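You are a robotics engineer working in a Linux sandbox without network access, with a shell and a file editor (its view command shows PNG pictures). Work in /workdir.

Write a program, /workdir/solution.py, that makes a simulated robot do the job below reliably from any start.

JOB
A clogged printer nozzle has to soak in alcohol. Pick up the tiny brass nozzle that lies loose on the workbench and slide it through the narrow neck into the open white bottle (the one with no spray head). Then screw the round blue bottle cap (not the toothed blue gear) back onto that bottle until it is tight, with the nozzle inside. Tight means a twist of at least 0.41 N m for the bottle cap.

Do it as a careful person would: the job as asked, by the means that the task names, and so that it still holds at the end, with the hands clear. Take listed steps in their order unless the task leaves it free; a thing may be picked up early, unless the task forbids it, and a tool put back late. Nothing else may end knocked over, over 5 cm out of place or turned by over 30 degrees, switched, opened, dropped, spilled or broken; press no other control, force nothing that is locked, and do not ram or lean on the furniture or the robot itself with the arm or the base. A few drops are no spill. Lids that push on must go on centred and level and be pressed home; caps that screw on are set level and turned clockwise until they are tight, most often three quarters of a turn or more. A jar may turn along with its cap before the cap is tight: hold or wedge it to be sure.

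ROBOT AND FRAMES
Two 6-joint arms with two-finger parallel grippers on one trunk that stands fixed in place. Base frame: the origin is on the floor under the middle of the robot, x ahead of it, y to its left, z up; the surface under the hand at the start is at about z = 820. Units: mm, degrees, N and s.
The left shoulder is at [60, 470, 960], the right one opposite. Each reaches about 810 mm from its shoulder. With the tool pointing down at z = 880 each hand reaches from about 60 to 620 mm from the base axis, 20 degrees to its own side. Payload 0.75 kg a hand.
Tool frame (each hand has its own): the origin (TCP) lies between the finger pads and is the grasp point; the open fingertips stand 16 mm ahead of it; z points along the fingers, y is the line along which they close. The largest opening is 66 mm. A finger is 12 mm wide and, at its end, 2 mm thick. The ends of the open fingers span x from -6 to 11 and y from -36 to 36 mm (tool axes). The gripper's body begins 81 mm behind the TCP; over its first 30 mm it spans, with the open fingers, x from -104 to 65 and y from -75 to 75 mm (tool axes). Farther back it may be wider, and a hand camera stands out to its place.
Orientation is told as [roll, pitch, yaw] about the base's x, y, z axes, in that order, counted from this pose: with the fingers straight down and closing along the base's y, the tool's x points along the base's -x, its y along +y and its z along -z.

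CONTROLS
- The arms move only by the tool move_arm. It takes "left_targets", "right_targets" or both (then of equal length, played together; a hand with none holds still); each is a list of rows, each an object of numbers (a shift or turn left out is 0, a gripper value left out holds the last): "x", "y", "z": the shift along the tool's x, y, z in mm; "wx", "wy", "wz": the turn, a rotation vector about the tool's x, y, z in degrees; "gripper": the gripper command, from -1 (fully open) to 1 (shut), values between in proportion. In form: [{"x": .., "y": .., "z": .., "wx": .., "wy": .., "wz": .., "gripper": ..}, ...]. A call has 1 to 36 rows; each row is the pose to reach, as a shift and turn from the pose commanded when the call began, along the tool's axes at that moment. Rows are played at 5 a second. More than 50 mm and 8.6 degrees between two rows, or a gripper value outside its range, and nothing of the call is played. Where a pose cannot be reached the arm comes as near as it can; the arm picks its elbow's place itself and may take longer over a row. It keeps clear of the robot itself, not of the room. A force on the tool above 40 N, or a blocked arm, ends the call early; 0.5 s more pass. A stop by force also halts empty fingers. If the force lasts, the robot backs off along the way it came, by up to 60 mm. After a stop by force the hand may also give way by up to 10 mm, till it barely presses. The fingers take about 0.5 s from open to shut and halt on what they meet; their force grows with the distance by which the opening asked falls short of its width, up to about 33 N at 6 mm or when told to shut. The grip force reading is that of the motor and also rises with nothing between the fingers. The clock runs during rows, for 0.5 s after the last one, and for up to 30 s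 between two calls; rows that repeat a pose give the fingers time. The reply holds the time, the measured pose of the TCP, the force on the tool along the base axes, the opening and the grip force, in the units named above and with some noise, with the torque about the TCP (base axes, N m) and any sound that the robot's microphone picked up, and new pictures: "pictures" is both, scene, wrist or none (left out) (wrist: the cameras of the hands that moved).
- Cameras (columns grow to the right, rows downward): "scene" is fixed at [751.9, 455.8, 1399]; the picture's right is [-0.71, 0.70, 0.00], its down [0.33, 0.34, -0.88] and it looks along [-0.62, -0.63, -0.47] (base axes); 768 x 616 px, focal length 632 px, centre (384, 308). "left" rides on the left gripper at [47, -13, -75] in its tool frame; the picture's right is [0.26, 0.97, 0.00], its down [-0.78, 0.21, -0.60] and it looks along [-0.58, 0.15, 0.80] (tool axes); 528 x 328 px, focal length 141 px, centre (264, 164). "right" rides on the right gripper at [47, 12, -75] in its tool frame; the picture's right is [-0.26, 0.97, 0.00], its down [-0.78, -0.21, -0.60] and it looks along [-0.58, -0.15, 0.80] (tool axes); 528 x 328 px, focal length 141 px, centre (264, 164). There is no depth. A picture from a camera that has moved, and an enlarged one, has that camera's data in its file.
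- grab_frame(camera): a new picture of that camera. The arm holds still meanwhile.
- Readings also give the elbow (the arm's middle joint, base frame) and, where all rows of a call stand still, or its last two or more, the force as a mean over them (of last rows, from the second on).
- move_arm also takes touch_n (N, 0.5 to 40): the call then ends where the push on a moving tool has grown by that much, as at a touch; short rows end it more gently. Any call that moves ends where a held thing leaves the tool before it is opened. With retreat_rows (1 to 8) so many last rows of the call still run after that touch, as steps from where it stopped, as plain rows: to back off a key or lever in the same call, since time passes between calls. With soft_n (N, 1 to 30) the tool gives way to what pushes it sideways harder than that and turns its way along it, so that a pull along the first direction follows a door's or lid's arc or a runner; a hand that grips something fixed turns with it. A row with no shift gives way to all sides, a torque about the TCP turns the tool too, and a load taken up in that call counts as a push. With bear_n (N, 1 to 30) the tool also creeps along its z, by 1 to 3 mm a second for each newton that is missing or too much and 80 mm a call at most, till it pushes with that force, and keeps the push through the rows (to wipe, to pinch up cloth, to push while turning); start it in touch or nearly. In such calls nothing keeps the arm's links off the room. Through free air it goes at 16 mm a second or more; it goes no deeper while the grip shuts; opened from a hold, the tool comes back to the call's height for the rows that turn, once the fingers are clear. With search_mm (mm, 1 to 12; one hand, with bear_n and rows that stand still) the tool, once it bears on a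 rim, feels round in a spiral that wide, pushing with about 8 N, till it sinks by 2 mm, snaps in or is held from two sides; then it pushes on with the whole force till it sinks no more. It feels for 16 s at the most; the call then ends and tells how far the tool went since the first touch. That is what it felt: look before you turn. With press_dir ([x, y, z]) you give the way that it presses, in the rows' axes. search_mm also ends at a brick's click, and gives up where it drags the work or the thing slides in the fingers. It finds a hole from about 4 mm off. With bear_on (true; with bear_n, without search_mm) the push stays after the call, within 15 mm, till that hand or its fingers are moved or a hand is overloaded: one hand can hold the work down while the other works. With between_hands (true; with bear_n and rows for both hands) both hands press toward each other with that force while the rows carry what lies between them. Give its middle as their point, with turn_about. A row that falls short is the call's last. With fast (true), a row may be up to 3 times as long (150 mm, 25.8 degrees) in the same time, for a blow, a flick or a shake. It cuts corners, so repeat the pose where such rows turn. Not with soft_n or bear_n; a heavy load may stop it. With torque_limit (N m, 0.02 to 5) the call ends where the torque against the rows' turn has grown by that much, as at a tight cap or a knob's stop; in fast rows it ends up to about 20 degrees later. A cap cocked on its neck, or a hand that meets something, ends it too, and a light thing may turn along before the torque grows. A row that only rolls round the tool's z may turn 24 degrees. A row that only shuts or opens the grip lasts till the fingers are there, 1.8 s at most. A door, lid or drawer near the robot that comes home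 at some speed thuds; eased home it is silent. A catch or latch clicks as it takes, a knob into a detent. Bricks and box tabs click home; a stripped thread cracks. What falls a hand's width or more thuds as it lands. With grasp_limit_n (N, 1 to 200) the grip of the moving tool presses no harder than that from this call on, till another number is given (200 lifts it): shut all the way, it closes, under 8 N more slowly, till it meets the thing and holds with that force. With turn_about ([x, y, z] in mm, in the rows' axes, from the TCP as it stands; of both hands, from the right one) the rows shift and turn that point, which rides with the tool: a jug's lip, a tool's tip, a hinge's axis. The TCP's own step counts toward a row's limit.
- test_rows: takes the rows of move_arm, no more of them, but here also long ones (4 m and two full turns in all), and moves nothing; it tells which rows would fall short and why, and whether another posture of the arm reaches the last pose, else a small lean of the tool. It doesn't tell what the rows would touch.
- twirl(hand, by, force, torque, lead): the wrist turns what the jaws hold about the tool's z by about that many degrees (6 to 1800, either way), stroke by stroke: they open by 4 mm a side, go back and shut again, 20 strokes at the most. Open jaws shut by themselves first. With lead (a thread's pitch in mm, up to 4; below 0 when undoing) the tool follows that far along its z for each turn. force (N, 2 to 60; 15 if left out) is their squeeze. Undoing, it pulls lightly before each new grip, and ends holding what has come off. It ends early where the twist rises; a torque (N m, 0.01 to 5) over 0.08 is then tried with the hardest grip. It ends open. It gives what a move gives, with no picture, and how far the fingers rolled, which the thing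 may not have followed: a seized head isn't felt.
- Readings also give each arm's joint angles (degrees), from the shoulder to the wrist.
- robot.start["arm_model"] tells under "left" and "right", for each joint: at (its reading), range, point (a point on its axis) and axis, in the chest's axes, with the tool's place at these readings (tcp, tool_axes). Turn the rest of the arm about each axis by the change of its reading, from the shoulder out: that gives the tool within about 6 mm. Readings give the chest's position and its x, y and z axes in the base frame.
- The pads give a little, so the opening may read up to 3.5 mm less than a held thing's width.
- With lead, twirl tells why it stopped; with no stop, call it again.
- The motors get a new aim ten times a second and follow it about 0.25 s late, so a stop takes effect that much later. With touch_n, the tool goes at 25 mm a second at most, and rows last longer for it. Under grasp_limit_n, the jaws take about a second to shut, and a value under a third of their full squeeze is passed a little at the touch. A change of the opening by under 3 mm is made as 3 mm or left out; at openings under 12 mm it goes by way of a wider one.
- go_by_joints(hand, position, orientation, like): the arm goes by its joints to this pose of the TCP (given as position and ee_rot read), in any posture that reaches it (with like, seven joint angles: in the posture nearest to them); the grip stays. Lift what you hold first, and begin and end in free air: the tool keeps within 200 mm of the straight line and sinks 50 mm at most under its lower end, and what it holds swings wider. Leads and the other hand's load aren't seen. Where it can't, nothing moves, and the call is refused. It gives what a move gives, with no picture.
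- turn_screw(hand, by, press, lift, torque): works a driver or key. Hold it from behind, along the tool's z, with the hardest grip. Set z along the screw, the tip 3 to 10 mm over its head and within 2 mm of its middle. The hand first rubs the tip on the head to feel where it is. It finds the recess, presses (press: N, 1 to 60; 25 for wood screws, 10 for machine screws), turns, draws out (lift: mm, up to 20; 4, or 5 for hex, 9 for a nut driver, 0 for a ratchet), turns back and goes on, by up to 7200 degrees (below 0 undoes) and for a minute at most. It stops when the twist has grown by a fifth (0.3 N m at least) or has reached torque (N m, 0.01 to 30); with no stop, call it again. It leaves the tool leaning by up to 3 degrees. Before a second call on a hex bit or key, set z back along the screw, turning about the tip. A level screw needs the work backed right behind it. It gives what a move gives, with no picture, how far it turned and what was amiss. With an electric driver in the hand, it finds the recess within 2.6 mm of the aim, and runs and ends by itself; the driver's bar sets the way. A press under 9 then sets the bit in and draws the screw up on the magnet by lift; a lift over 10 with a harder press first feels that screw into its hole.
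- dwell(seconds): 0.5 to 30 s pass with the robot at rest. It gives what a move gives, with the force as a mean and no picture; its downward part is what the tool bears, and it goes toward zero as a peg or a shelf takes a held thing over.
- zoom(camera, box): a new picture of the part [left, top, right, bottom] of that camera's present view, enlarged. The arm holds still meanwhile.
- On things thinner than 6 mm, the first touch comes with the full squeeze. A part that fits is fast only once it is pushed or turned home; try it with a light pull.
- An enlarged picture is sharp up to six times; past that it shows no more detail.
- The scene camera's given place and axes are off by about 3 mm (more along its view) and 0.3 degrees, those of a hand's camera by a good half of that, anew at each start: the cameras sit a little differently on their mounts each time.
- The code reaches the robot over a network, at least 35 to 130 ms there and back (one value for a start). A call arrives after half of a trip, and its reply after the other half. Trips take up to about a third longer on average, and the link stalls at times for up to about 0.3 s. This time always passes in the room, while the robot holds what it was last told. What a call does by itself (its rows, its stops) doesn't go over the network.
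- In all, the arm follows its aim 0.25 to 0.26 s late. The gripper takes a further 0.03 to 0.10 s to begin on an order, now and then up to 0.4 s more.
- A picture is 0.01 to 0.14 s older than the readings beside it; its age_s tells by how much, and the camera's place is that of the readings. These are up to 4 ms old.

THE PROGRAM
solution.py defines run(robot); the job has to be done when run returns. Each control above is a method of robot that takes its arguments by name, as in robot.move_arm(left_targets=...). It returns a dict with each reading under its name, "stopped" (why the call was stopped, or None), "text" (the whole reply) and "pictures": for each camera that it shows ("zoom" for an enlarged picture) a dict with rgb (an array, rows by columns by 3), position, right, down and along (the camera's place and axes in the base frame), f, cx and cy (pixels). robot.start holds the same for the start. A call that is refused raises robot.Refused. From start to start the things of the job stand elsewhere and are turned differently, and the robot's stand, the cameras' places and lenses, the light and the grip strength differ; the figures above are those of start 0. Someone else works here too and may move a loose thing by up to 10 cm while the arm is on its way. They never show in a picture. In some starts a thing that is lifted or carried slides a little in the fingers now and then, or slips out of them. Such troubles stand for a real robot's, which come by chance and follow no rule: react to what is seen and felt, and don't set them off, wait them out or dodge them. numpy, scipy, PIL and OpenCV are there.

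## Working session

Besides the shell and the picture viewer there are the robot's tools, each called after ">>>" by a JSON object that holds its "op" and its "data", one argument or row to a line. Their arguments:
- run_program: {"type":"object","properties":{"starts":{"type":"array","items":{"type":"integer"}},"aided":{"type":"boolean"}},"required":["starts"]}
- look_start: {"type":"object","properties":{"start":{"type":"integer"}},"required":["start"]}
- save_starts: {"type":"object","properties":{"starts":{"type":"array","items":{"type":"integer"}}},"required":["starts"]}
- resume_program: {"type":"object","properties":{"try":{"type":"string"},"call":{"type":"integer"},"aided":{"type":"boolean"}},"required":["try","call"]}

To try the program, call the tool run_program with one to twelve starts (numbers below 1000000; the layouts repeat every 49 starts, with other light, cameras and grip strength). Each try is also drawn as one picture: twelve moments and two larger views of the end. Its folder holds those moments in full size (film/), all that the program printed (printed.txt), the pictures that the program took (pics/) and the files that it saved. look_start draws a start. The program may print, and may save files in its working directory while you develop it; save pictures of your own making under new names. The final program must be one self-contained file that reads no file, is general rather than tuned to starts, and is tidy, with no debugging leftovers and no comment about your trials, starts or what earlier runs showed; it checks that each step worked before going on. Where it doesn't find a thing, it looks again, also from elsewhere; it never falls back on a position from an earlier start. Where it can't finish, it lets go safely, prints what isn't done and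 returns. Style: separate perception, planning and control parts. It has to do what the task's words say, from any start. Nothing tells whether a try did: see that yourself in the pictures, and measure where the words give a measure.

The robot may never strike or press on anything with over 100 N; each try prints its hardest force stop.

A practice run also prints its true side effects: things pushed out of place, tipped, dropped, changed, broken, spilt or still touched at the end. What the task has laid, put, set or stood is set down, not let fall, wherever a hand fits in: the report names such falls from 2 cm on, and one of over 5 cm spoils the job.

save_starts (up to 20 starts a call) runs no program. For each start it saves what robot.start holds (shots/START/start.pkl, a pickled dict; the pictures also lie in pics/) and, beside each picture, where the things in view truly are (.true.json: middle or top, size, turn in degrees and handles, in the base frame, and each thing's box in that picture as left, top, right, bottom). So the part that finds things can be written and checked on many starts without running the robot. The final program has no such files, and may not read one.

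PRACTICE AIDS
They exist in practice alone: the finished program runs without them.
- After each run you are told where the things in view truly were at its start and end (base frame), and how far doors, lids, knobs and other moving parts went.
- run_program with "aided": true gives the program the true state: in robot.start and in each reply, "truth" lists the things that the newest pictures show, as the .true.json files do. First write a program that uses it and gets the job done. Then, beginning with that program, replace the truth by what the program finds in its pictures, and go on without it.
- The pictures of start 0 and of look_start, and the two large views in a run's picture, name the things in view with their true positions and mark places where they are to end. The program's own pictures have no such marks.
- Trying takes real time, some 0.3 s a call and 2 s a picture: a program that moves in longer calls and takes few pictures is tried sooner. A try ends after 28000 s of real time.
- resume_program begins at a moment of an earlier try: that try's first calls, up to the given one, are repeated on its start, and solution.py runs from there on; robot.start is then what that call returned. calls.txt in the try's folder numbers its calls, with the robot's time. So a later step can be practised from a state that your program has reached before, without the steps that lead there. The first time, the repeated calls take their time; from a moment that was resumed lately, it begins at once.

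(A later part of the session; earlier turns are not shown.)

```bash
cd /workdir/dev && cat src/2_planning.py
```

```text
# ======================================================================================
# Planning
# ======================================================================================

JOINTS = [0, 1, 3, 4, 5, 6]
FINGERS_DOWN = np.diag([-1.0, 1.0, -1.0])
WRIST_TO_TOOL = np.array([[0.0, 0.0, 1.0], [0.0, 1.0, 0.0], [-1.0, 0.0, 0.0]])
TRAVEL_Z = BENCH_Z + 215.0


def aim(azimuth, tilt, roll=0.0):
    """Tool axes with the fingers leaning from straight down toward an azimuth."""
    return turn([0, 0, azimuth]) @ turn([0, -tilt, 0]) @ FINGERS_DOWN @ turn([0, 0, roll])


class Kinematics:
    """Closed-form model of an arm: a turret, two links in an upright plane, and a round wrist."""

    def __init__(self, start, side):
        model, chest = start["arm_model"][side], np.array(start["chest position"])
        readings, points = np.array(model["at"])[JOINTS], np.array(model["point"])[JOINTS] + chest
        self.limits = np.array(model["range"])[JOINTS]
        self.sense = np.sign(model["axis"][0][2])
        self.shoulder, upper_arm = points[1], points[2] - points[1]
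        self.upper, self.fore = length(upper_arm), length(points[4] - points[2])
        self.hand = length(model["tcp"] + chest - points[4])
        outward = turn([0, 0, self.sense * readings[0]])[:, 0]
        self.crank = np.degrees(np.arctan2(upper_arm @ outward, upper_arm[2])) - readings[1]

    def azimuth(self, point):
        return azimuth_of(point - self.shoulder)

    def stretch(self, tool):
        """How far the wrist is from the shoulder, as a share of the most it can be."""
        return length(tool.point([0, 0, -self.hand]) - self.shoulder) / (self.upper + self.fore)

    def forward(self, joints):
        turret = turn([0, 0, self.sense * joints[0]])
        forearm = turret @ turn([0, joints[1] + joints[2] - 90, 0])
        elbow = self.shoulder + turret @ turn([0, joints[1] + self.crank, 0]) @ UP * self.upper
        rotation = (forearm @ turn([self.sense * joints[3], 0, 0]) @ turn([0, joints[4], 0])
                    @ turn([self.sense * joints[5], 0, 0]) @ WRIST_TO_TOOL)
        return Tool(elbow + forearm[:, 0] * self.fore + rotation[:, 2] * self.hand, rotation)

    def inverse(self, tool):
        """The joint angles for a pose, with the forearm rolled least; beyond reach, those nearest."""
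        wrist = tool.point([0, 0, -self.hand])
        azimuth, span = self.azimuth(wrist), min(length(wrist - self.shoulder), self.upper + self.fore - 1e-3)
        rise = 90 - angle_between(wrist - self.shoulder, UP)
        at_shoulder, at_wrist = (np.degrees(np.arccos(np.clip((a * a + span * span - b * b) / (2 * a * span), -1, 1)))
                                 for a, b in ((self.upper, self.fore), (self.fore, self.upper)))
        shoulder, pitch = 90 - rise - at_shoulder - self.crank, at_wrist - rise
        bent = (turn([0, 0, azimuth]) @ turn([0, pitch, 0])).T @ tool.rotation @ WRIST_TO_TOOL.T
        forearm_roll = (np.degrees(np.arctan2(bent[1, 0], -bent[2, 0])) + 90) % 180 - 90
        rest = turn([-forearm_roll, 0, 0]) @ bent
        bend, roll = np.degrees([np.arctan2(-rest[2, 0], rest[0, 0]), np.arctan2(-rest[1, 2], rest[1, 1])])
        return np.array([self.sense * azimuth, shoulder, pitch + 90 - shoulder,
                         self.sense * forearm_roll, bend, self.sense * roll])

    def strain(self, tool):
        """How awkward a pose is: near full stretch, a straight wrist or a joint's end. Inf if unusable."""
        joints, stretch = self.inverse(tool), self.stretch(tool)
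        slack = min((joints - self.limits[:, 0]).min(), (self.limits[:, 1] - joints).min())
        if stretch > 0.985 or slack < 5 or abs(joints[4]) < 12 or abs(joints[3]) > 72:
            return np.inf
        return (max(stretch - 0.9, 0) / 0.05) ** 2 + (max(28 - abs(joints[4]), 0) / 10) ** 2 + (joints[3] / 60) ** 2

    def raised(self, tool):
        """The pose above this one where the whole hand clears the bottles, drawn in to stay in reach."""
        tool = tool.shifted(UP * max(TRAVEL_Z - tool.point(hand_points(FULL_OPENING))[:, 2].min(), 0))
        for _ in range(60):
            if self.stretch(tool) < 0.97:
                break
            tool = tool.shifted(5 * unit(level(self.shoulder - tool.point([0, 0, -self.hand]))))
        return tool


def box_points(low, high):
    sides = [np.linspace(a, b, int((b - a) / 15) + 2) for a, b in zip(low, high)]
    return np.stack(np.meshgrid(*sides), -1).reshape(-1, 3)


HAND_BODY = np.vstack([box_points((-30, -75, -111), (30, 75, -70)), box_points((30, -30, -111), (68, 30, -62)),
                       box_points((-106, -35, -160), (-30, 35, -81)), box_points((-42, -42, -260), (42, 42, -111))])


def finger_points(opening):
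    shares = np.linspace(0, 1.5, 25)[:, None, None]
    fingers = [np.split(finger_corners(opening, side), 2) for side in (-1, 1)]
    return np.vstack([(tip + shares * (root - tip)).reshape(-1, 3) for tip, root in fingers])


def hand_points(opening):
    return np.vstack([finger_points(opening), HAND_BODY])


def crowding(tool, opening, bottle):
    """How close the hand comes to the bottle, or its body to the bench: 0 with room, inf without."""
    points = tool.point(hand_points(opening)) - bottle.foot
    beside = np.hypot(points[:, 0], points[:, 1]) - np.interp(points[:, 2], *BOTTLE_PROFILE.T)
    gap = min(np.hypot(np.maximum(beside, 0), np.maximum(points[:, 2] - BOTTLE_HEIGHT, 0)).min(),
              tool.point(HAND_BODY)[:, 2].min() - BENCH_Z - 20)
    return np.inf if gap < 15 else (max(35 - gap, 0) / 10) ** 2


def cheapest(options):
    """The (cost, choice) with the least cost."""
    return min(options, key=lambda option: option[0], default=(np.inf, None))


# Where in the hand each thing is held, and how wide the fingers stand on the way to it.
NOZZLE_GRIP, NOZZLE_OPENING = np.array([2.0, 0.0, 9.0]), 32.0
CAP_GRIP, CAP_OPENING = np.array([1.0, 0.0, 11.0]), 50.0
BOTTLE_GRIP, BOTTLE_GRIP_HEIGHT = np.array([0.0, 0.0, -6.0]), 110.0
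CROWDED = 4.0


def kept_above(tool, opening, z):
    """The same pose, raised if need be so that the fingertips stay above a height."""
    return tool.shifted(UP * max(z - tool.point(finger_points(opening))[:, 2].min(), 0))


def nozzle_grasp(nozzle, rotation):
    """A standing nozzle is pinched by its head, a lying one with the fingertips down on the bench."""
    if nozzle.upright:
        return Tool.placing(NOZZLE_GRIP, nozzle.at(16.0), rotation)
    across = swing(rotation[:, 1], rotation[:, 1] - level(nozzle.axis) * (rotation[:, 1] @ nozzle.axis))
    tool = Tool.placing(np.array([2.0, 0.0, 14.0]), nozzle.at(12.0), across @ rotation)
    return kept_above(tool, NOZZLE_OPENING, nozzle.at(12.0)[2] - 3.5)


def nozzle_drop(bottle, held, rotation):
    """The pose that holds the nozzle's lower part in the mouth, with the fingers just off the rim."""
    lower = held.at(6.0) if (rotation @ held.axis)[2] > 0 else held.at(15.0)
    tool = Tool.placing(lower, bottle.at(BOTTLE_HEIGHT - 6), rotation)
    return kept_above(tool, NOZZLE_OPENING, bottle.at(BOTTLE_HEIGHT)[2] + 2.5)


def cap_grasp(cap, rotation):
    """From straight above, the tool takes on the cap's axis; a leaning hand keeps its lean."""
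    if angle_between(rotation[:, 2], -UP) < 8:
        rotation = swing(rotation[:, 2], -cap.axis) @ rotation
    return kept_above(Tool.placing(CAP_GRIP, cap.at(CAP_HEIGHT / 2), rotation), CAP_OPENING, cap.foot[2] + 2.5)


def cap_over_neck(bottle, held, rotation):
    """The pose that sets the held cap level on the rim."""
    upright = swing(rotation @ unit(held.axis - UP), bottle.axis) @ rotation
    return Tool.placing(held.foot, bottle.at(BOTTLE_HEIGHT), upright)


def bottle_grasp(bottle, azimuth):
    """The fingers lie nearly level on both sides of the body."""
    return Tool.placing(BOTTLE_GRIP, bottle.at(BOTTLE_GRIP_HEIGHT), bottle.frame @ aim(azimuth, 85))


def viewing_height(rotation):
    """How far above a grasp the hand can be while its camera, which looks inward, still takes in the thing."""
    return 45 / max(-rotation[2, 0], 0.45)


def approach_cost(kinematics, tool, opening, bottle, tried):
    """The cost of coming straight down to a pose. One that is like a pose tried before costs more."""
    strain = max(kinematics.strain(tool), kinematics.strain(tool.shifted(50 * UP)))
    if not np.isfinite(strain):
        return strain
    repeats = sum(all(length(part) < 25 for part in tool.step_to(other)) for other in tried)
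    return strain + (kinematics.inverse(tool)[5] / 120) ** 2 + crowding(tool, opening, bottle) + repeats


def drop_postures(kinematics, bottle):
    """The (strain, rotation) of each way in which an arm can reach over the bottle's mouth."""
    rotations = [aim(kinematics.azimuth(bottle.foot) + bearing, tilt)
                 for bearing, tilt in product(range(-45, 46, 15), range(10, 81, 10))]
    tools = [Tool.placing(NOZZLE_GRIP, bottle.at(BOTTLE_HEIGHT + 10), rotation) for rotation in rotations]
    strains = [max(kinematics.strain(tool.shifted(rise * UP)) for rise in (0, 20, 40)) for tool in tools]
    return [(strain, rotation) for strain, rotation in zip(strains, rotations) if np.isfinite(strain)]


def plan_drop(postures, held_axis):
    """The (cost, rotation) of the easiest posture that holds the nozzle about upright."""
    leans = [np.degrees(np.arccos(min(abs((rotation @ held_axis)[2]), 1))) for _, rotation in postures]
    return cheapest((strain + (lean / 25) ** 2, rotation)
                    for (strain, rotation), lean in zip(postures, leans) if lean < 52)


def plan_nozzle_grasp(kinematics, nozzle, bottle, tried):
    """The (cost, rotation) of an arm's best way to take the nozzle, with the drop in mind."""
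    if nozzle.upright:
        angles = product(kinematics.azimuth(nozzle.foot) + np.arange(-120, 121, 15), (10, 20, 30, 40))
    else:
        angles = product(azimuth_of(nozzle.axis) + np.array([0, 180]), (-30, -20, -10, 0, 10, 20, 30))
    postures, options = drop_postures(kinematics, bottle), []
    for azimuth, tilt in angles:
        tool = nozzle_grasp(nozzle, aim(azimuth, tilt))
        cost = approach_cost(kinematics, tool, NOZZLE_OPENING, bottle, tried) + (tilt / 60) ** 2
        if np.isfinite(cost):
            options.append((cost + plan_drop(postures, nozzle.axis @ tool.rotation)[0], tool.rotation))
    return cheapest(options)


def plan_cap_grasp(kinematics, cap, bottle, tried):
    """The (cost, rotation) of the best way to take the cap: from straight above, if need be with a leaning hand."""
    options = []
    for bearing, tilt in product(range(-135, 136, 15), (0, 15, 30)):
        tool = cap_grasp(cap, aim(kinematics.azimuth(cap.foot) + bearing, tilt))
        cost = approach_cost(kinematics, tool, CAP_OPENING, bottle, tried) + (1.5 + tilt / 30 if tilt else 0)
        options.append((cost, tool.rotation))
    return cheapest(options)


def plan_seating(kinematics, bottle, held):
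    """The (cost, rotation) for setting the cap on: with the wrist wound back, or leaning toward its own shoulder."""
    options, outward = [], unit(level(bottle.foot - kinematics.shoulder))
    for roll in range(-150, 151, 30):
        rotation = aim(kinematics.azimuth(bottle.foot), 0, roll)
        tool = cap_over_neck(bottle, held, rotation)
        strain = max(kinematics.strain(tool.shifted(gap * UP)) for gap in (-10, 35))
        options.append((strain + roll / 200 - 8 * tool.rotation[:, 2] @ outward, rotation))
    return cheapest(options)


def clutter_cost(clutter, start, end, radius):
    """Grows with the area that is not bare within a radius of the way from one place to another."""
    way = level(end - start)
    shares = np.clip((clutter - start) @ way / max(way @ way, 1), 0, 1)
    distances = np.linalg.norm(level(clutter - start - shares[:, None] * way), axis=-1)
    return (distances < radius).sum() * MAP_SPACING ** 2 / 150


def plan_put_down(kinematics, held, rotation, lay, opening, bottle, clutter):
    """The (cost, pose) to set a held thing down as it lay: on its old place or, if that is crowded, near by."""
    rotation, options = swing(rotation @ held.axis, lay.axis) @ rotation, []
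    for place in [lay.foot, *grid_on_bench(MAP_AREA + [[50], [-50]], 40.0)]:
        foot = np.append(place[:2], lay.foot[2])
        cost = length(foot - lay.foot) / 60 + clutter_cost(clutter, foot, foot, 40)
        for spin in range(-135, 181, 45) if cost < 6 or not options else []:
            tool = kept_above(Tool.placing(held.foot, foot, turn(spin * UP) @ rotation), opening, foot[2] - 1)
            options.append((cost + abs(spin) / 90 + approach_cost(kinematics, tool, opening, bottle, []), tool))
    return cheapest(options)


def plan_bottle_place(holder, bottle, clutter, drawback):
    """The (cost, place) of a bare place near by, with a bare way to it, that suits the holding arm and a purpose."""
    options = []
    for foot in [bottle.foot, *grid_on_bench(MAP_AREA + [[70], [-70]], 15.0)]:
        cost = drawback(foot) if length(foot - bottle.foot) < 400 else np.inf
        if np.isfinite(cost):
            cost += holder.strain(bottle_grasp(Pose(foot, UP), holder.azimuth(foot))) + length(foot - bottle.foot) / 60
            cost += clutter_cost(clutter, foot, foot, 60) / 2 + clutter_cost(clutter, bottle.foot, foot, 42)
            options.append((cost, foot))
    return cheapest(options)


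def plan_capping_place(holder, turner, bottle, clutter):
    """A place where the turning arm can stand straight above the bottle."""
    return plan_bottle_place(holder, bottle, clutter, lambda foot: turner.strain(
        Tool(foot + (BOTTLE_HEIGHT + 45) * UP, aim(turner.azimuth(foot), 0))))


def plan_place_aside(holder, bottle, thing, clutter):
    """A place that leaves room for a hand around a thing, and is reached without coming nearer to it."""
    def drawback(foot):
        away = (foot - bottle.foot) @ level(bottle.foot - thing.foot) >= 0
        return 0.0 if away and length(level(foot - thing.foot)) > 150 else np.inf

    return plan_bottle_place(holder, bottle, clutter, drawback)


def high_pose(kinematics, inward, reach, z):
    """A pose at some angle inward of straight ahead of the shoulder, with the fingers down."""
    azimuth = -inward * np.sign(kinematics.shoulder[1])
    return Tool(level(kinematics.shoulder) + turn([0, 0, azimuth]) @ [reach, 0, z], aim(azimuth, 5))


def rest_pose(kinematics, scene):
    """A pose to wait in that leaves the scene camera a free view of the bench."""
    zone = np.vstack([grid_on_bench(np.array([[270.0, -280.0], [540.0, 300.0]]), 20.0) + height * UP
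                      for height in (0, BOTTLE_HEIGHT)])
    pixels = scene.project(zone)
    columns, rows = pixels[scene.inside(pixels)].astype(int).T

    def hidden_share(tool):
        points = tool.point(hand_points(FULL_OPENING))
        in_front = points[(points - scene.eye) @ scene.axes[2] > 30]
        return max(scene.cover(in_front)[rows, columns].mean(), 0.04) if len(in_front) else 0.04

    return min((high_pose(kinematics, inward, reach, TRAVEL_Z + 90) for inward, reach in ((18, 290), (55, 220))),
               key=hidden_share)


def lookouts(kinematics):
    """Poses from which a hand's camera covers its side of the bench."""
    return [high_pose(kinematics, inward, reach, TRAVEL_Z + 40) for inward, reach in ((35, 380), (52, 450), (18, 400))]
```

```bash
cd /workdir/dev && cat src/3_control.py
```

```text
# ======================================================================================
# Control
# ======================================================================================

class Link:
    """The robot, its latest readings, and how many thuds it has heard."""

    def __init__(self, robot):
        self.robot, self.readings, self.thuds = robot, robot.start, 0

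    def call(self, control, **arguments):
        try:
            reply = getattr(self.robot, control)(**arguments)
        except self.robot.Refused as refusal:
            raise StepFailed(f"{control} was refused: {refusal}") from refusal
        if "left_position" in reply:
            self.readings = reply
        self.thuds += reply["text"].count("thud")
        return reply


class Arm:
    """Moves one soft arm precisely.

    Each joint comes to rest short of its aim by its friction (PLAY) and by a sag that depends on
    posture and load. Aims are given with both added, and the sag is learnt from each free move.
    """
    PLAY = np.array([0.2, 1.0, 0.38, 0.3, 0.3, 0.3])
    DEADBAND = np.array([0.04, 0.04, 0.06, 0.12, 0.12, 0.2])

    def __init__(self, link, side):
        self.link, self.side = link, side
        self.kinematics = Kinematics(link.readings, side)
        self.waiting = rest_pose(self.kinematics, Picture(link.readings["pictures"]["scene"]))
        self.commanded = self.tool
        self.sag = np.array([0.0, -0.6, -0.15, 0.0, 0.0, 0.0])

    def reading(self, name):
        return np.array(self.link.readings[f"{self.side}_{name}"], float)

    @property
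    def tool(self):
        rotation = Rotation.from_euler("xyz", self.reading("ee_rot"), degrees=True).as_matrix()
        return Tool(self.reading("position"), rotation @ FINGERS_DOWN)

    @property
    def joints(self):
        return self.kinematics.inverse(self.tool)

    @property
    def width(self):
        return float(self.reading("width"))

    def send(self, rows, **options):
        """Play rows; gives the reason if they were stopped."""
        reply = self.link.call("move_arm", **{f"{self.side}_targets": rows}, **options)
        if reply["stopped"]:
            self.commanded = self.tool
        return reply["stopped"]

    def command(self, aims, **options):
        """Command a chain of poses; gives the reason if they were stopped."""
        chain = []
        for goal in aims:
            chain += straight_line((chain or [self.commanded])[-1], goal, 45.0, 8.0)
        for first in range(0, len(chain), 20):
            steps = [np.concatenate(self.commanded.step_to(goal)) for goal in chain[first:first + 20]]
            self.commanded = chain[first + len(steps) - 1]
            rows = [dict(zip(("x", "y", "z", "wx", "wy", "wz"), step.tolist())) for step in steps]
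            stopped = self.send(rows, **options)
            if stopped:
                return stopped
        return None

    def follow(self, path, learn=True, last_sag=None):
        """Go through these joint angles. Nothing is learnt from a move that may touch something."""
        start, last_sag = self.joints, self.sag if last_sag is None else last_sag
        steps = np.diff([start, *path], axis=0)
        headings = np.sign(steps) * (np.abs(steps).sum(axis=0) > self.DEADBAND)
        sags, self.sag = np.linspace(self.sag, last_sag, len(path) + 1), last_sag
        aims = np.array([start, *path]) + sags + self.PLAY * np.vstack([headings[0], headings])
        stopped = self.command([self.kinematics.forward(joints) for joints in (*aims, aims[-1])])
        if stopped:
            raise StepFailed(f"the {self.side} arm was stopped: {stopped}")
        if learn:
            gains = np.where(np.abs(path[-1] - start) > 3, 0.8, 0.5) * np.abs(headings[-1])
            self.sag = self.sag + gains * np.clip(path[-1] - self.joints, -2, 2)

    def path_to(self, goal, pace):
        if self.kinematics.stretch(goal) > 0.995:
            raise StepFailed(f"the {self.side} arm cannot reach that far")
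        return [self.kinematics.inverse(tool) for tool in straight_line(self.tool, goal, pace, 6.0)]

    def move(self, goal, pace=20.0, tolerance=0.8, tries=4):
        """Go straight to a pose at so many mm a row, and correct what is left."""
        for _ in range(tries):
            self.follow(self.path_to(goal, pace))
            shift, rotation = self.tool.step_to(goal)
            if length(shift) < tolerance and length(rotation) < max(0.7, tolerance / 2):
                break

    def press(self, goal, pace=3.0, last_sag=None):
        """Aim once for a pose that may lie beyond a contact; with last_sag, a load is handed over on the way."""
        self.follow(self.path_to(goal, pace), False, last_sag)

    def sink(self, goal, axis):
        """Get onto the line through a pose with the first small step, and press on along it; no joint turns back."""
        height = (self.tool.position - goal.position) @ axis
        gaps = np.linspace(height, 0, int(abs(height) / 1.5) + 2)[1:]
        self.follow([self.kinematics.inverse(goal.shifted(gap * axis)) for gap in gaps], False)

    def relax(self):
        """Stop pushing: aim every joint at where it stands."""
        self.follow([self.joints], False)

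    def swing_to(self, goal):
        """Go to a pose by the joints; both ends must be high up. The wrist is bent over from the waiting pose."""
        start, end = self.joints, self.kinematics.inverse(goal)
        if start[4] * end[4] > 0:
            rows = int(max(length(goal.position - self.tool.position) / 30, np.abs(end - start).max() / 6)) + 1
            self.follow(np.linspace(start, end, rows + 1)[1:])
            return
        if start[4] > 0:
            self.rest()
        orientation = Rotation.from_matrix(goal.rotation @ FINGERS_DOWN).as_euler("xyz", degrees=True)
        reply = self.link.call("go_by_joints", hand=self.side, position=goal.position.tolist(),
                               orientation=orientation.tolist(), like=np.insert(end, 2, 0).tolist())
        self.commanded = self.tool if reply["stopped"] else goal
        if reply["stopped"]:
            raise StepFailed(f"the {self.side} arm was stopped: {reply['stopped']}")

    def rise(self):
        above = self.kinematics.raised(self.tool)
        if length(above.position - self.tool.position) > 8:
            self.move(above, tries=1)

    def hover(self, goal):
        """Go up and across, to well above a pose."""
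        self.rise()
        self.swing_to(self.kinematics.raised(goal))

    def descend(self, goal):
        self.move(goal, tolerance=2.0, tries=3)

    def travel(self, goal):
        self.hover(goal)
        self.descend(goal)

    def rest(self):
        """Go out of the way of the other arm and of the cameras' view."""
        if length(self.waiting.position - self.tool.position) > 30:
            self.travel(self.waiting)

    def grip(self, opening):
        """Set the fingers to an opening; 0 shuts them with full force. Gives the width they reach."""
        self.send([{"gripper": 1 - 2 * opening / FULL_OPENING}] * 3)
        return self.width

    def roll(self, angle, sink=0.0, **options):
        """Turn about the tool's z, clockwise seen from behind, while going a little along it."""
        count = int(abs(angle) / (5 if angle > 0 else 20)) + 1
        rows = [{"wz": float(angle * share), "z": float(sink * share)} for share in np.linspace(0, 1, count + 1)[1:]]
        self.commanded = Tool(self.commanded.point([0, 0, sink]), self.commanded.rotation @ turn([0, 0, angle]))
        return self.send(rows + rows[-1:] * 2, **options)

    @property
    def roll_angle(self):
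        """How far the last joint is turned clockwise from its middle."""
        return float(self.kinematics.sense * self.joints[5])

    @property
    def twist(self):
        """The torque against a clockwise turn, in N m."""
        return float(-self.reading("moment") @ self.tool.rotation[:, 2])


def straight_line(start, goal, pace, turn_pace):
    """Evenly spaced poses from just after one pose up to another."""
    shift, rotation = start.step_to(goal)
    count = int(max(length(shift) / pace, length(rotation) / turn_pace)) + 1
    return [Tool(start.point(shift * share), start.rotation @ turn(rotation * share))
            for share in np.linspace(0, 1, count + 1)[1:]]


class Cameras:
    """Takes pictures. A hand's camera is tied to its fingertips, so it sees things in that arm's own terms."""

    def __init__(self, link, arms):
        self.link, self.arms = link, {arm.side: arm for arm in arms}
        self.first = {name: Picture(data) for name, data in link.readings["pictures"].items()}
        self.mounts = {side: (arm.tool.local(self.first[side].eye), self.first[side].axes @ arm.tool.rotation)
                       for side, arm in self.arms.items()}
        self.corrections = {}

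    def lens(self, camera):
        first = self.first[camera]
        if camera not in self.arms:
            return first
        tool, (eye, axes) = self.arms[camera].tool, self.mounts[camera]
        eye = tool.point(eye + self.corrections.get(camera, 0.0))
        return Lens(eye, axes @ tool.rotation.T, first.focal, first.centre, first.size)

    def picture(self, camera, box=None):
        """The camera's whole view, or a part of it enlarged."""
        if box is None:
            data = self.link.call("grab_frame", camera=camera)["pictures"][camera]
        else:
            data = self.link.call("zoom", camera=camera, box=[int(edge) for edge in box])["pictures"]["zoom"]
        picture, arm = Picture(data, self.first[camera].cast, self.lens(camera)), self.arms.get(camera)
        if arm:
            picture.hide_fingers(arm.tool, arm.width, 1.0 if camera in self.corrections else 3.0)
        return picture

    def close_up(self, camera, points):
        """An enlarged picture that takes in these points, as far as the camera sees them."""
        lens = self.lens(camera)
        pixels = np.clip(lens.project(points), 0, lens.size)
        share = np.clip((np.ptp(pixels, axis=0) / lens.size).max(), 1 / 6, 1)
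        if share > 0.9:
            return self.picture(camera)
        size = np.round(lens.size * share)
        corner = np.clip(np.round((pixels.min(axis=0) + pixels.max(axis=0) - size) / 2), 0, lens.size - size)
        return self.picture(camera, np.r_[corner, corner + size])

    def tiles(self, camera):
        """Enlarged pictures of the parts of a camera's view that show the bench."""
        lens = self.lens(camera)
        bench = lens.project(grid_on_bench(WORK_AREA, 20.0))
        size = lens.size // 3
        for corner in product(*(np.linspace(0, whole - part, 4) for whole, part in zip(lens.size, size))):
            corner = np.round(corner)
            if np.all((bench > corner) & (bench < corner + size), axis=1).sum() > 20:
                yield self.picture(camera, np.r_[corner, corner + size])

    def calibrate(self, arm):
        """Find where a hand's camera truly sits; the fingers must be apart, with a light ground behind."""
        if arm.side in self.corrections:
            return
        tips = np.vstack([finger_corners(arm.width, side)[:4] for side in (-1, 1)])
        around_tips = np.vstack([tips + [8, 0, 5], tips * [1, 1.6, -0.3] - [8, 0, 0]])
        picture = self.close_up(arm.side, arm.tool.point(around_tips))
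        offset = camera_offset(picture, arm.tool, arm.width)
        if offset is not None:
            self.corrections[arm.side] = offset @ arm.tool.rotation
```

```bash
cd /workdir/dev && sed -n 1,330p src/4_job.py
```

```text
# ======================================================================================
# The job
# ======================================================================================

TIGHT_TWIST, AIMED_TWIST, LEAST_TURN = 0.41, 0.55, 140.0
CARRY_LIFT, CARRY_STAGE = 14.0, 28.0
ATTEMPTS = 6
CAMERAS = ("scene", "left", "right")


def chosen(plan, complaint):
    """The choice of a (cost, choice) plan that is feasible."""
    if not np.isfinite(plan[0]):
        raise StepFailed(complaint)
    return plan[1]


def required(finding, complaint):
    if finding is None:
        raise StepFailed(complaint)
    return finding


def home_in(arm, see, pose, goal_for, heights, tolerance):
    """Come down to a goal in stages, looking afresh at each at the thing that sets it. Gives the thing's last pose."""
    def look(within):
        found = see(arm.side, pose, within) or see(arm.side, pose, 12 + 1.4 * within)
        if found is None or abs(found.axis @ pose.axis) < 0.8:
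            raise StepFailed(f"what the {arm.side} hand was heading for is not where it was")
        return found

    pose = look(25.0)
    for height in heights:
        arm.move(goal_for(pose).shifted(height * UP), pace=max(height / 2, 4), tolerance=1 + height / 15, tries=2)
        pose = look(4.0)
    for _ in range(4):
        goal = goal_for(pose).shifted(heights[-1] * UP)
        if length(goal.position - arm.tool.position) < tolerance:
            break
        arm.move(goal, pace=3.0, tolerance=0.7 * tolerance, tries=2)
        pose = look(4.0)
    return pose


class Search:
    """Finds the things, and keeps track of where the bottle stands."""

    def __init__(self, cameras):
        self.cameras = cameras
        self.bottle, self.bottle_models = None, OPEN_BOTTLE
        self.nozzle_axis = UP

    def see_bottle(self, camera, guess, within, lowest=80.0):
        part = np.array([(lowest, BOTTLE_RADIUS), (130.0, BOTTLE_RADIUS), (BOTTLE_HEIGHT + 4, RING_RADIUS)])
        picture = self.cameras.close_up(camera, hull_of(guess, part, within + 3))
        return fit_bottle(picture, guess, within, self.bottle_models)

    def see_neck(self, camera, guess, within):
        return self.see_bottle(camera, guess, within, lowest=125.0)

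    def see_cap(self, camera, guess, within):
        return fit_cap(self.cameras.close_up(camera, hull_of(guess, CAP_PROFILE, within + 5)), guess, within)

    def see_nozzle(self, camera, guess, within):
        """From afar, a standing and a lying nozzle may look alike; the last close look then decides."""
        nozzle = fit_nozzle(self.cameras.close_up(camera, hull_of(guess, NOZZLE_PROFILE, within + 8)), guess, within)
        if nozzle and length(nozzle.foot - self.cameras.lens(camera).eye) < 250:
            self.nozzle_axis = nozzle.axis
        return nozzle

    def glances(self, first="scene"):
        """Each camera's picture from where it is."""
        for camera in sorted(CAMERAS, key=lambda camera: camera != first):
            yield camera, self.cameras.picture(camera)

    def views(self, enlarged, first="scene"):
        """Glances first, then ever more thorough looks from other places."""
        yield from self.glances(first)
        if enlarged:
            yield from (("scene", picture) for picture in self.cameras.tiles("scene"))
        for arm in self.cameras.arms.values():
            for lookout in lookouts(arm.kinematics):
                arm.travel(lookout)
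                yield arm.side, self.cameras.picture(arm.side)
                if enlarged:
                    yield from ((arm.side, picture) for picture in self.cameras.tiles(arm.side))
            arm.rest()
            yield "scene", self.cameras.picture("scene")

    def first_seen(self, views, guesses, see, profile):
        """A thing's pose on the bench, from the first view whose guess a close-up bears out."""
        for camera, picture in views:
            for guess in guesses(picture)[:3]:
                pose = see(camera, guess, 12.0)
                if pose is not None:
                    return self.on_bench(camera, pose, profile)
        return None

    def on_bench(self, camera, pose, profile):
        """Rest a pose on the bench, by moving it along the line of sight unless that is too flat.

        A hand's camera points a few degrees off, so its line of sight is first put right by the bottle.
        """
        eye, half = self.cameras.lens(camera).eye, profile[-1, 0] / 2
        sight = pose.at(half) - eye
        if camera != "scene" and profile is not BOTTLE_PROFILE:
            seen = self.see_bottle(camera, self.bottle, 30.0)
            sight = swing(seen.at(60) - eye, self.bottle.at(60) - eye) @ sight if seen else sight
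        on_end = abs(pose.axis[2]) > 0.7
        axis = np.sign(pose.axis[2]) * UP if on_end else unit(level(pose.axis))
        z = BENCH_Z + (half if on_end else profile[:, 1].max())
        middle = eye + sight * ((z - eye[2]) / sight[2] if unit(sight)[2] < -0.45 else 1)
        return Pose(level(middle) + z * UP - half * axis, axis)

    def spot_bottle(self):
        """Where the scene camera shows the bottle, if that is about where it was."""
        seen = self.see_bottle("scene", self.bottle, 15.0)
        return seen and self.on_bench("scene", seen, BOTTLE_PROFILE)

    def glimpse_bottle(self):
        """Whether a hand's camera shows the bottle about where it was; it tells the place less well."""
        return any(self.see_bottle(side, self.bottle, 35.0) for side in self.cameras.arms)

    def find_bottle(self):
        def search(views):
            return self.first_seen(views, lambda picture: bottle_guesses(picture, self.bottle_models),
                                   self.see_bottle, BOTTLE_PROFILE)

        found = self.bottle and (self.spot_bottle() or search(islice(self.glances(), 1))
                                 or self.glimpse_bottle() and self.bottle)
        self.bottle = required(found or search(self.views(False)), "the bottle was not found")

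    def confirm_bottle(self):
        """Make sure, before a hand goes down, that the bottle has not been moved."""
        before, seen = self.bottle, self.spot_bottle()
        self.bottle = seen or before
        if length(self.bottle.foot - before.foot) > 12 or not (seen or self.glimpse_bottle()):
            raise StepFailed("the bottle is not where it was")

    def find_cap(self, first="scene"):
        cap = self.first_seen(self.views(False, first), cap_guesses, self.see_cap, CAP_PROFILE)
        return required(cap, "the cap was not found standing on the bench")

    def nozzle_in(self, views):
        def guesses(picture):
            return [Pose(middle - NOZZLE_MIDDLE * self.nozzle_axis, self.nozzle_axis)
                    for middle in nozzle_guesses(picture, BENCH_Z + nozzle_rise(self.nozzle_axis))]

        return self.first_seen(views, guesses, self.see_nozzle, NOZZLE_PROFILE)

    def find_nozzle(self, first="scene"):
        return required(self.nozzle_in(self.views(True, first)), "the nozzle was not found")

    def stray_nozzle(self):
        """Whether two cameras show a nozzle at one place on the bench."""
        nozzle = self.nozzle_in(self.glances())
        return nozzle is not None and sum(self.see_nozzle(camera, nozzle, 25.0) is not None for camera in CAMERAS) > 1

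    def clutter(self):
        scene, *hands = (picture for _, picture in self.glances())
        return cluttered_points(scene, hands, self.bottle)


class BottleHand:
    """The hand that holds the bottle, and moves it about just clear of the bench."""

    def __init__(self, arm, search):
        self.arm, self.search = arm, search
        self.home = None
        self.around_bottle = False
        self.held = self.stood = self.unloaded_sag = None

    def grasp_for(self, bottle):
        return bottle_grasp(bottle, self.arm.kinematics.azimuth(bottle.foot))

    def look(self, guess):
        bottle = self.search.see_bottle(self.arm.side, guess, 4.0) or self.search.see_bottle(self.arm.side, guess, 18.0)
        return required(bottle, "the bottle does not show between the fingers")

    def take(self):
        """Come down over the neck with the fingers wide open, and grip the body."""
        arm, above = self.arm, self.grasp_for(self.search.bottle).shifted(80 * UP)
        stand_off = above.shifted(-60 * level(above.rotation[:, 2]))
        arm.grip(FULL_OPENING)
        arm.hover(stand_off)
        self.search.confirm_bottle()
        arm.descend(stand_off)
        self.around_bottle = True
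        self.stood = home_in(arm, self.search.see_bottle, self.search.bottle, self.grasp_for, (80, 50, 30), 1.2)
        self.home = self.search.bottle.foot if self.home is None else self.home
        self.grip()

    def grip(self):
        arm, goal = self.arm, self.grasp_for(self.stood)
        arm.press(goal, pace=4.0)
        if arm.tool.position[2] > goal.position[2] + 8:
            raise StepFailed("the fingers did not get down beside the bottle")
        if not 57 < arm.grip(0) < 65.5:
            raise StepFailed("the fingers did not close on the bottle")
        self.stood = self.look(self.stood)
        self.held, self.unloaded_sag = arm.tool.held(self.stood), arm.sag

    def steady(self):
        """Hold the bottle down on the bench."""
        if self.held is None:
            self.grip()
        self.arm.press(self.arm.tool.shifted(-3 * UP))

    def standing_at(self, foot):
        """The hand's pose when the bottle in it stands at a place."""
        arm = self.arm
        swung = turn([0, 0, arm.kinematics.azimuth(foot) - arm.kinematics.azimuth(self.stood.foot)])
        rotation = swung @ self.grasp_for(self.stood).rotation
        rotation = swing(rotation @ self.held.axis, swung @ self.stood.axis) @ rotation
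        return Tool.placing(self.held.foot, np.append(foot[:2], self.stood.foot[2]), rotation)

    def slid(self):
        """Whether the bottle has slid or swung in the fingers since it was last looked at."""
        if self.arm.width < 50:
            raise StepFailed("the bottle slipped out of the fingers")
        before, self.held = self.held, self.arm.tool.held(self.look(self.arm.tool.holding(self.held)))
        shift = length(self.held.at(BAND_TOP) - before.at(BAND_TOP))
        return shift > 4 or angle_between(self.held.axis, before.axis) > 5

    def carry(self, shift):
        """Lift the bottle and take it along in short stages, for as long as it sits still in the fingers."""
        arm, start = self.arm, self.stood.foot
        arm.move(arm.tool.shifted(CARRY_LIFT * UP), pace=4.0, tolerance=2.5)
        for share in np.linspace(0, 1, int(length(shift) / CARRY_STAGE) + 2)[1:]:
            if self.slid():
                return
            arm.move(self.standing_at(start + share * shift).shifted(CARRY_LIFT * UP), pace=7.0, tries=1)
        self.slid()

    def set_down(self):
        """Stand the bottle on the bench below, and open the fingers so that it settles flat."""
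        arm, held = self.arm, self.held
        if arm.width > 50:
            arm.press(self.standing_at(arm.tool.point(held.foot)).shifted(-1.5 * UP), 2.0, self.unloaded_sag)
        arm.sag, self.held = self.unloaded_sag, None
        arm.relax()
        arm.grip(FULL_OPENING)
        below = Pose(np.append(arm.tool.point(held.foot)[:2], self.stood.foot[2]), self.stood.axis)
        before, self.stood = self.stood, self.look(below)
        self.search.bottle = Pose(self.search.bottle.foot + level(self.stood.at(BAND_TOP) - before.at(BAND_TOP)), UP)

    def move_to(self, place):
        """Bring the held bottle to a place; the fingers end open around it if it had to be moved."""
        for _ in range(ATTEMPTS):
            if length(place - self.search.bottle.foot) < 15:
                return
            if self.held is None:
                self.grip()
            self.carry(place - self.search.bottle.foot)
            self.set_down()
        raise StepFailed("the bottle keeps sliding in the fingers")

    def leave(self):
        """Let go of the bottle, lift the fingers off it and draw back."""
        arm = self.arm
        if self.held is not None:
            self.set_down()
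        if self.around_bottle:
            arm.grip(FULL_OPENING)
            rise = self.search.bottle.foot[2] + BOTTLE_GRIP_HEIGHT + 85 - arm.tool.position[2]
            arm.press(arm.tool.shifted(max(rise, 1) * UP), pace=6.0)
            arm.move(arm.tool.shifted(-60 * level(arm.tool.rotation[:, 2])), tries=1)
            self.around_bottle = False
        arm.rest()

    def make_room(self, thing):
        """Stand the bottle farther from a thing."""
        plan = plan_place_aside(self.arm.kinematics, self.search.bottle, thing, self.search.clutter())
        place = chosen(plan, "there is no room to move the bottle aside")
        self.take()
        self.move_to(place)
        self.leave()
        self.search.find_bottle()

    def put_back(self):
        if self.home is None:
            return
        if not self.around_bottle:
            self.search.find_bottle()
            if length(self.search.bottle.foot - self.home) < 25:
                return
            self.take()
        self.move_to(self.home)
        self.leave()


class PinchingHand:
    """A hand that picks up a small thing and keeps an eye on it."""
    name = profile = widths = opening = planner = grasp = fit = None

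    def __init__(self, arm, search, see):
        self.arm, self.search, self.see = arm, search, see
        self.held = self.rotation = self.lay = None
        self.tried = []

    def plan(self, thing):
        return self.planner(self.arm.kinematics, thing, self.search.bottle, self.tried)

    def grasp_for(self, thing):
        return self.grasp(thing, self.rotation)

    @property
    def holding(self):
        return self.held is not None and self.widths[0] < self.arm.width < self.widths[1]

    def approach(self, thing):
        """Bring the hand above a thing. Tells whether it shows there as expected."""
        arm, self.held = self.arm, None
        self.rotation = chosen(self.plan(thing), f"no hand can get at the {self.name}")
        self.tried.append(self.grasp_for(thing))
        arm.grip(self.opening)
        arm.hover(self.grasp_for(thing))
        self.search.confirm_bottle()
        arm.descend(self.grasp_for(thing).shifted(viewing_height(self.rotation) * UP))
        self.search.cameras.calibrate(arm)
        seen = self.see(arm.side, thing, 25.0)
        return seen is not None and abs(seen.axis @ thing.axis) > 0.8

    def pick(self, thing):
        """Grip a thing and lift it. For a lying one, the last step may bring the fingertips onto the bench."""
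        arm, last_step = self.arm, 0 if thing.upright else 4
        heights = viewing_height(self.rotation) / 2, 22, 8, last_step
        thing = home_in(arm, self.see, thing, self.grasp_for, heights, 1.2)
        if last_step:
            arm.press(self.grasp_for(thing))
```

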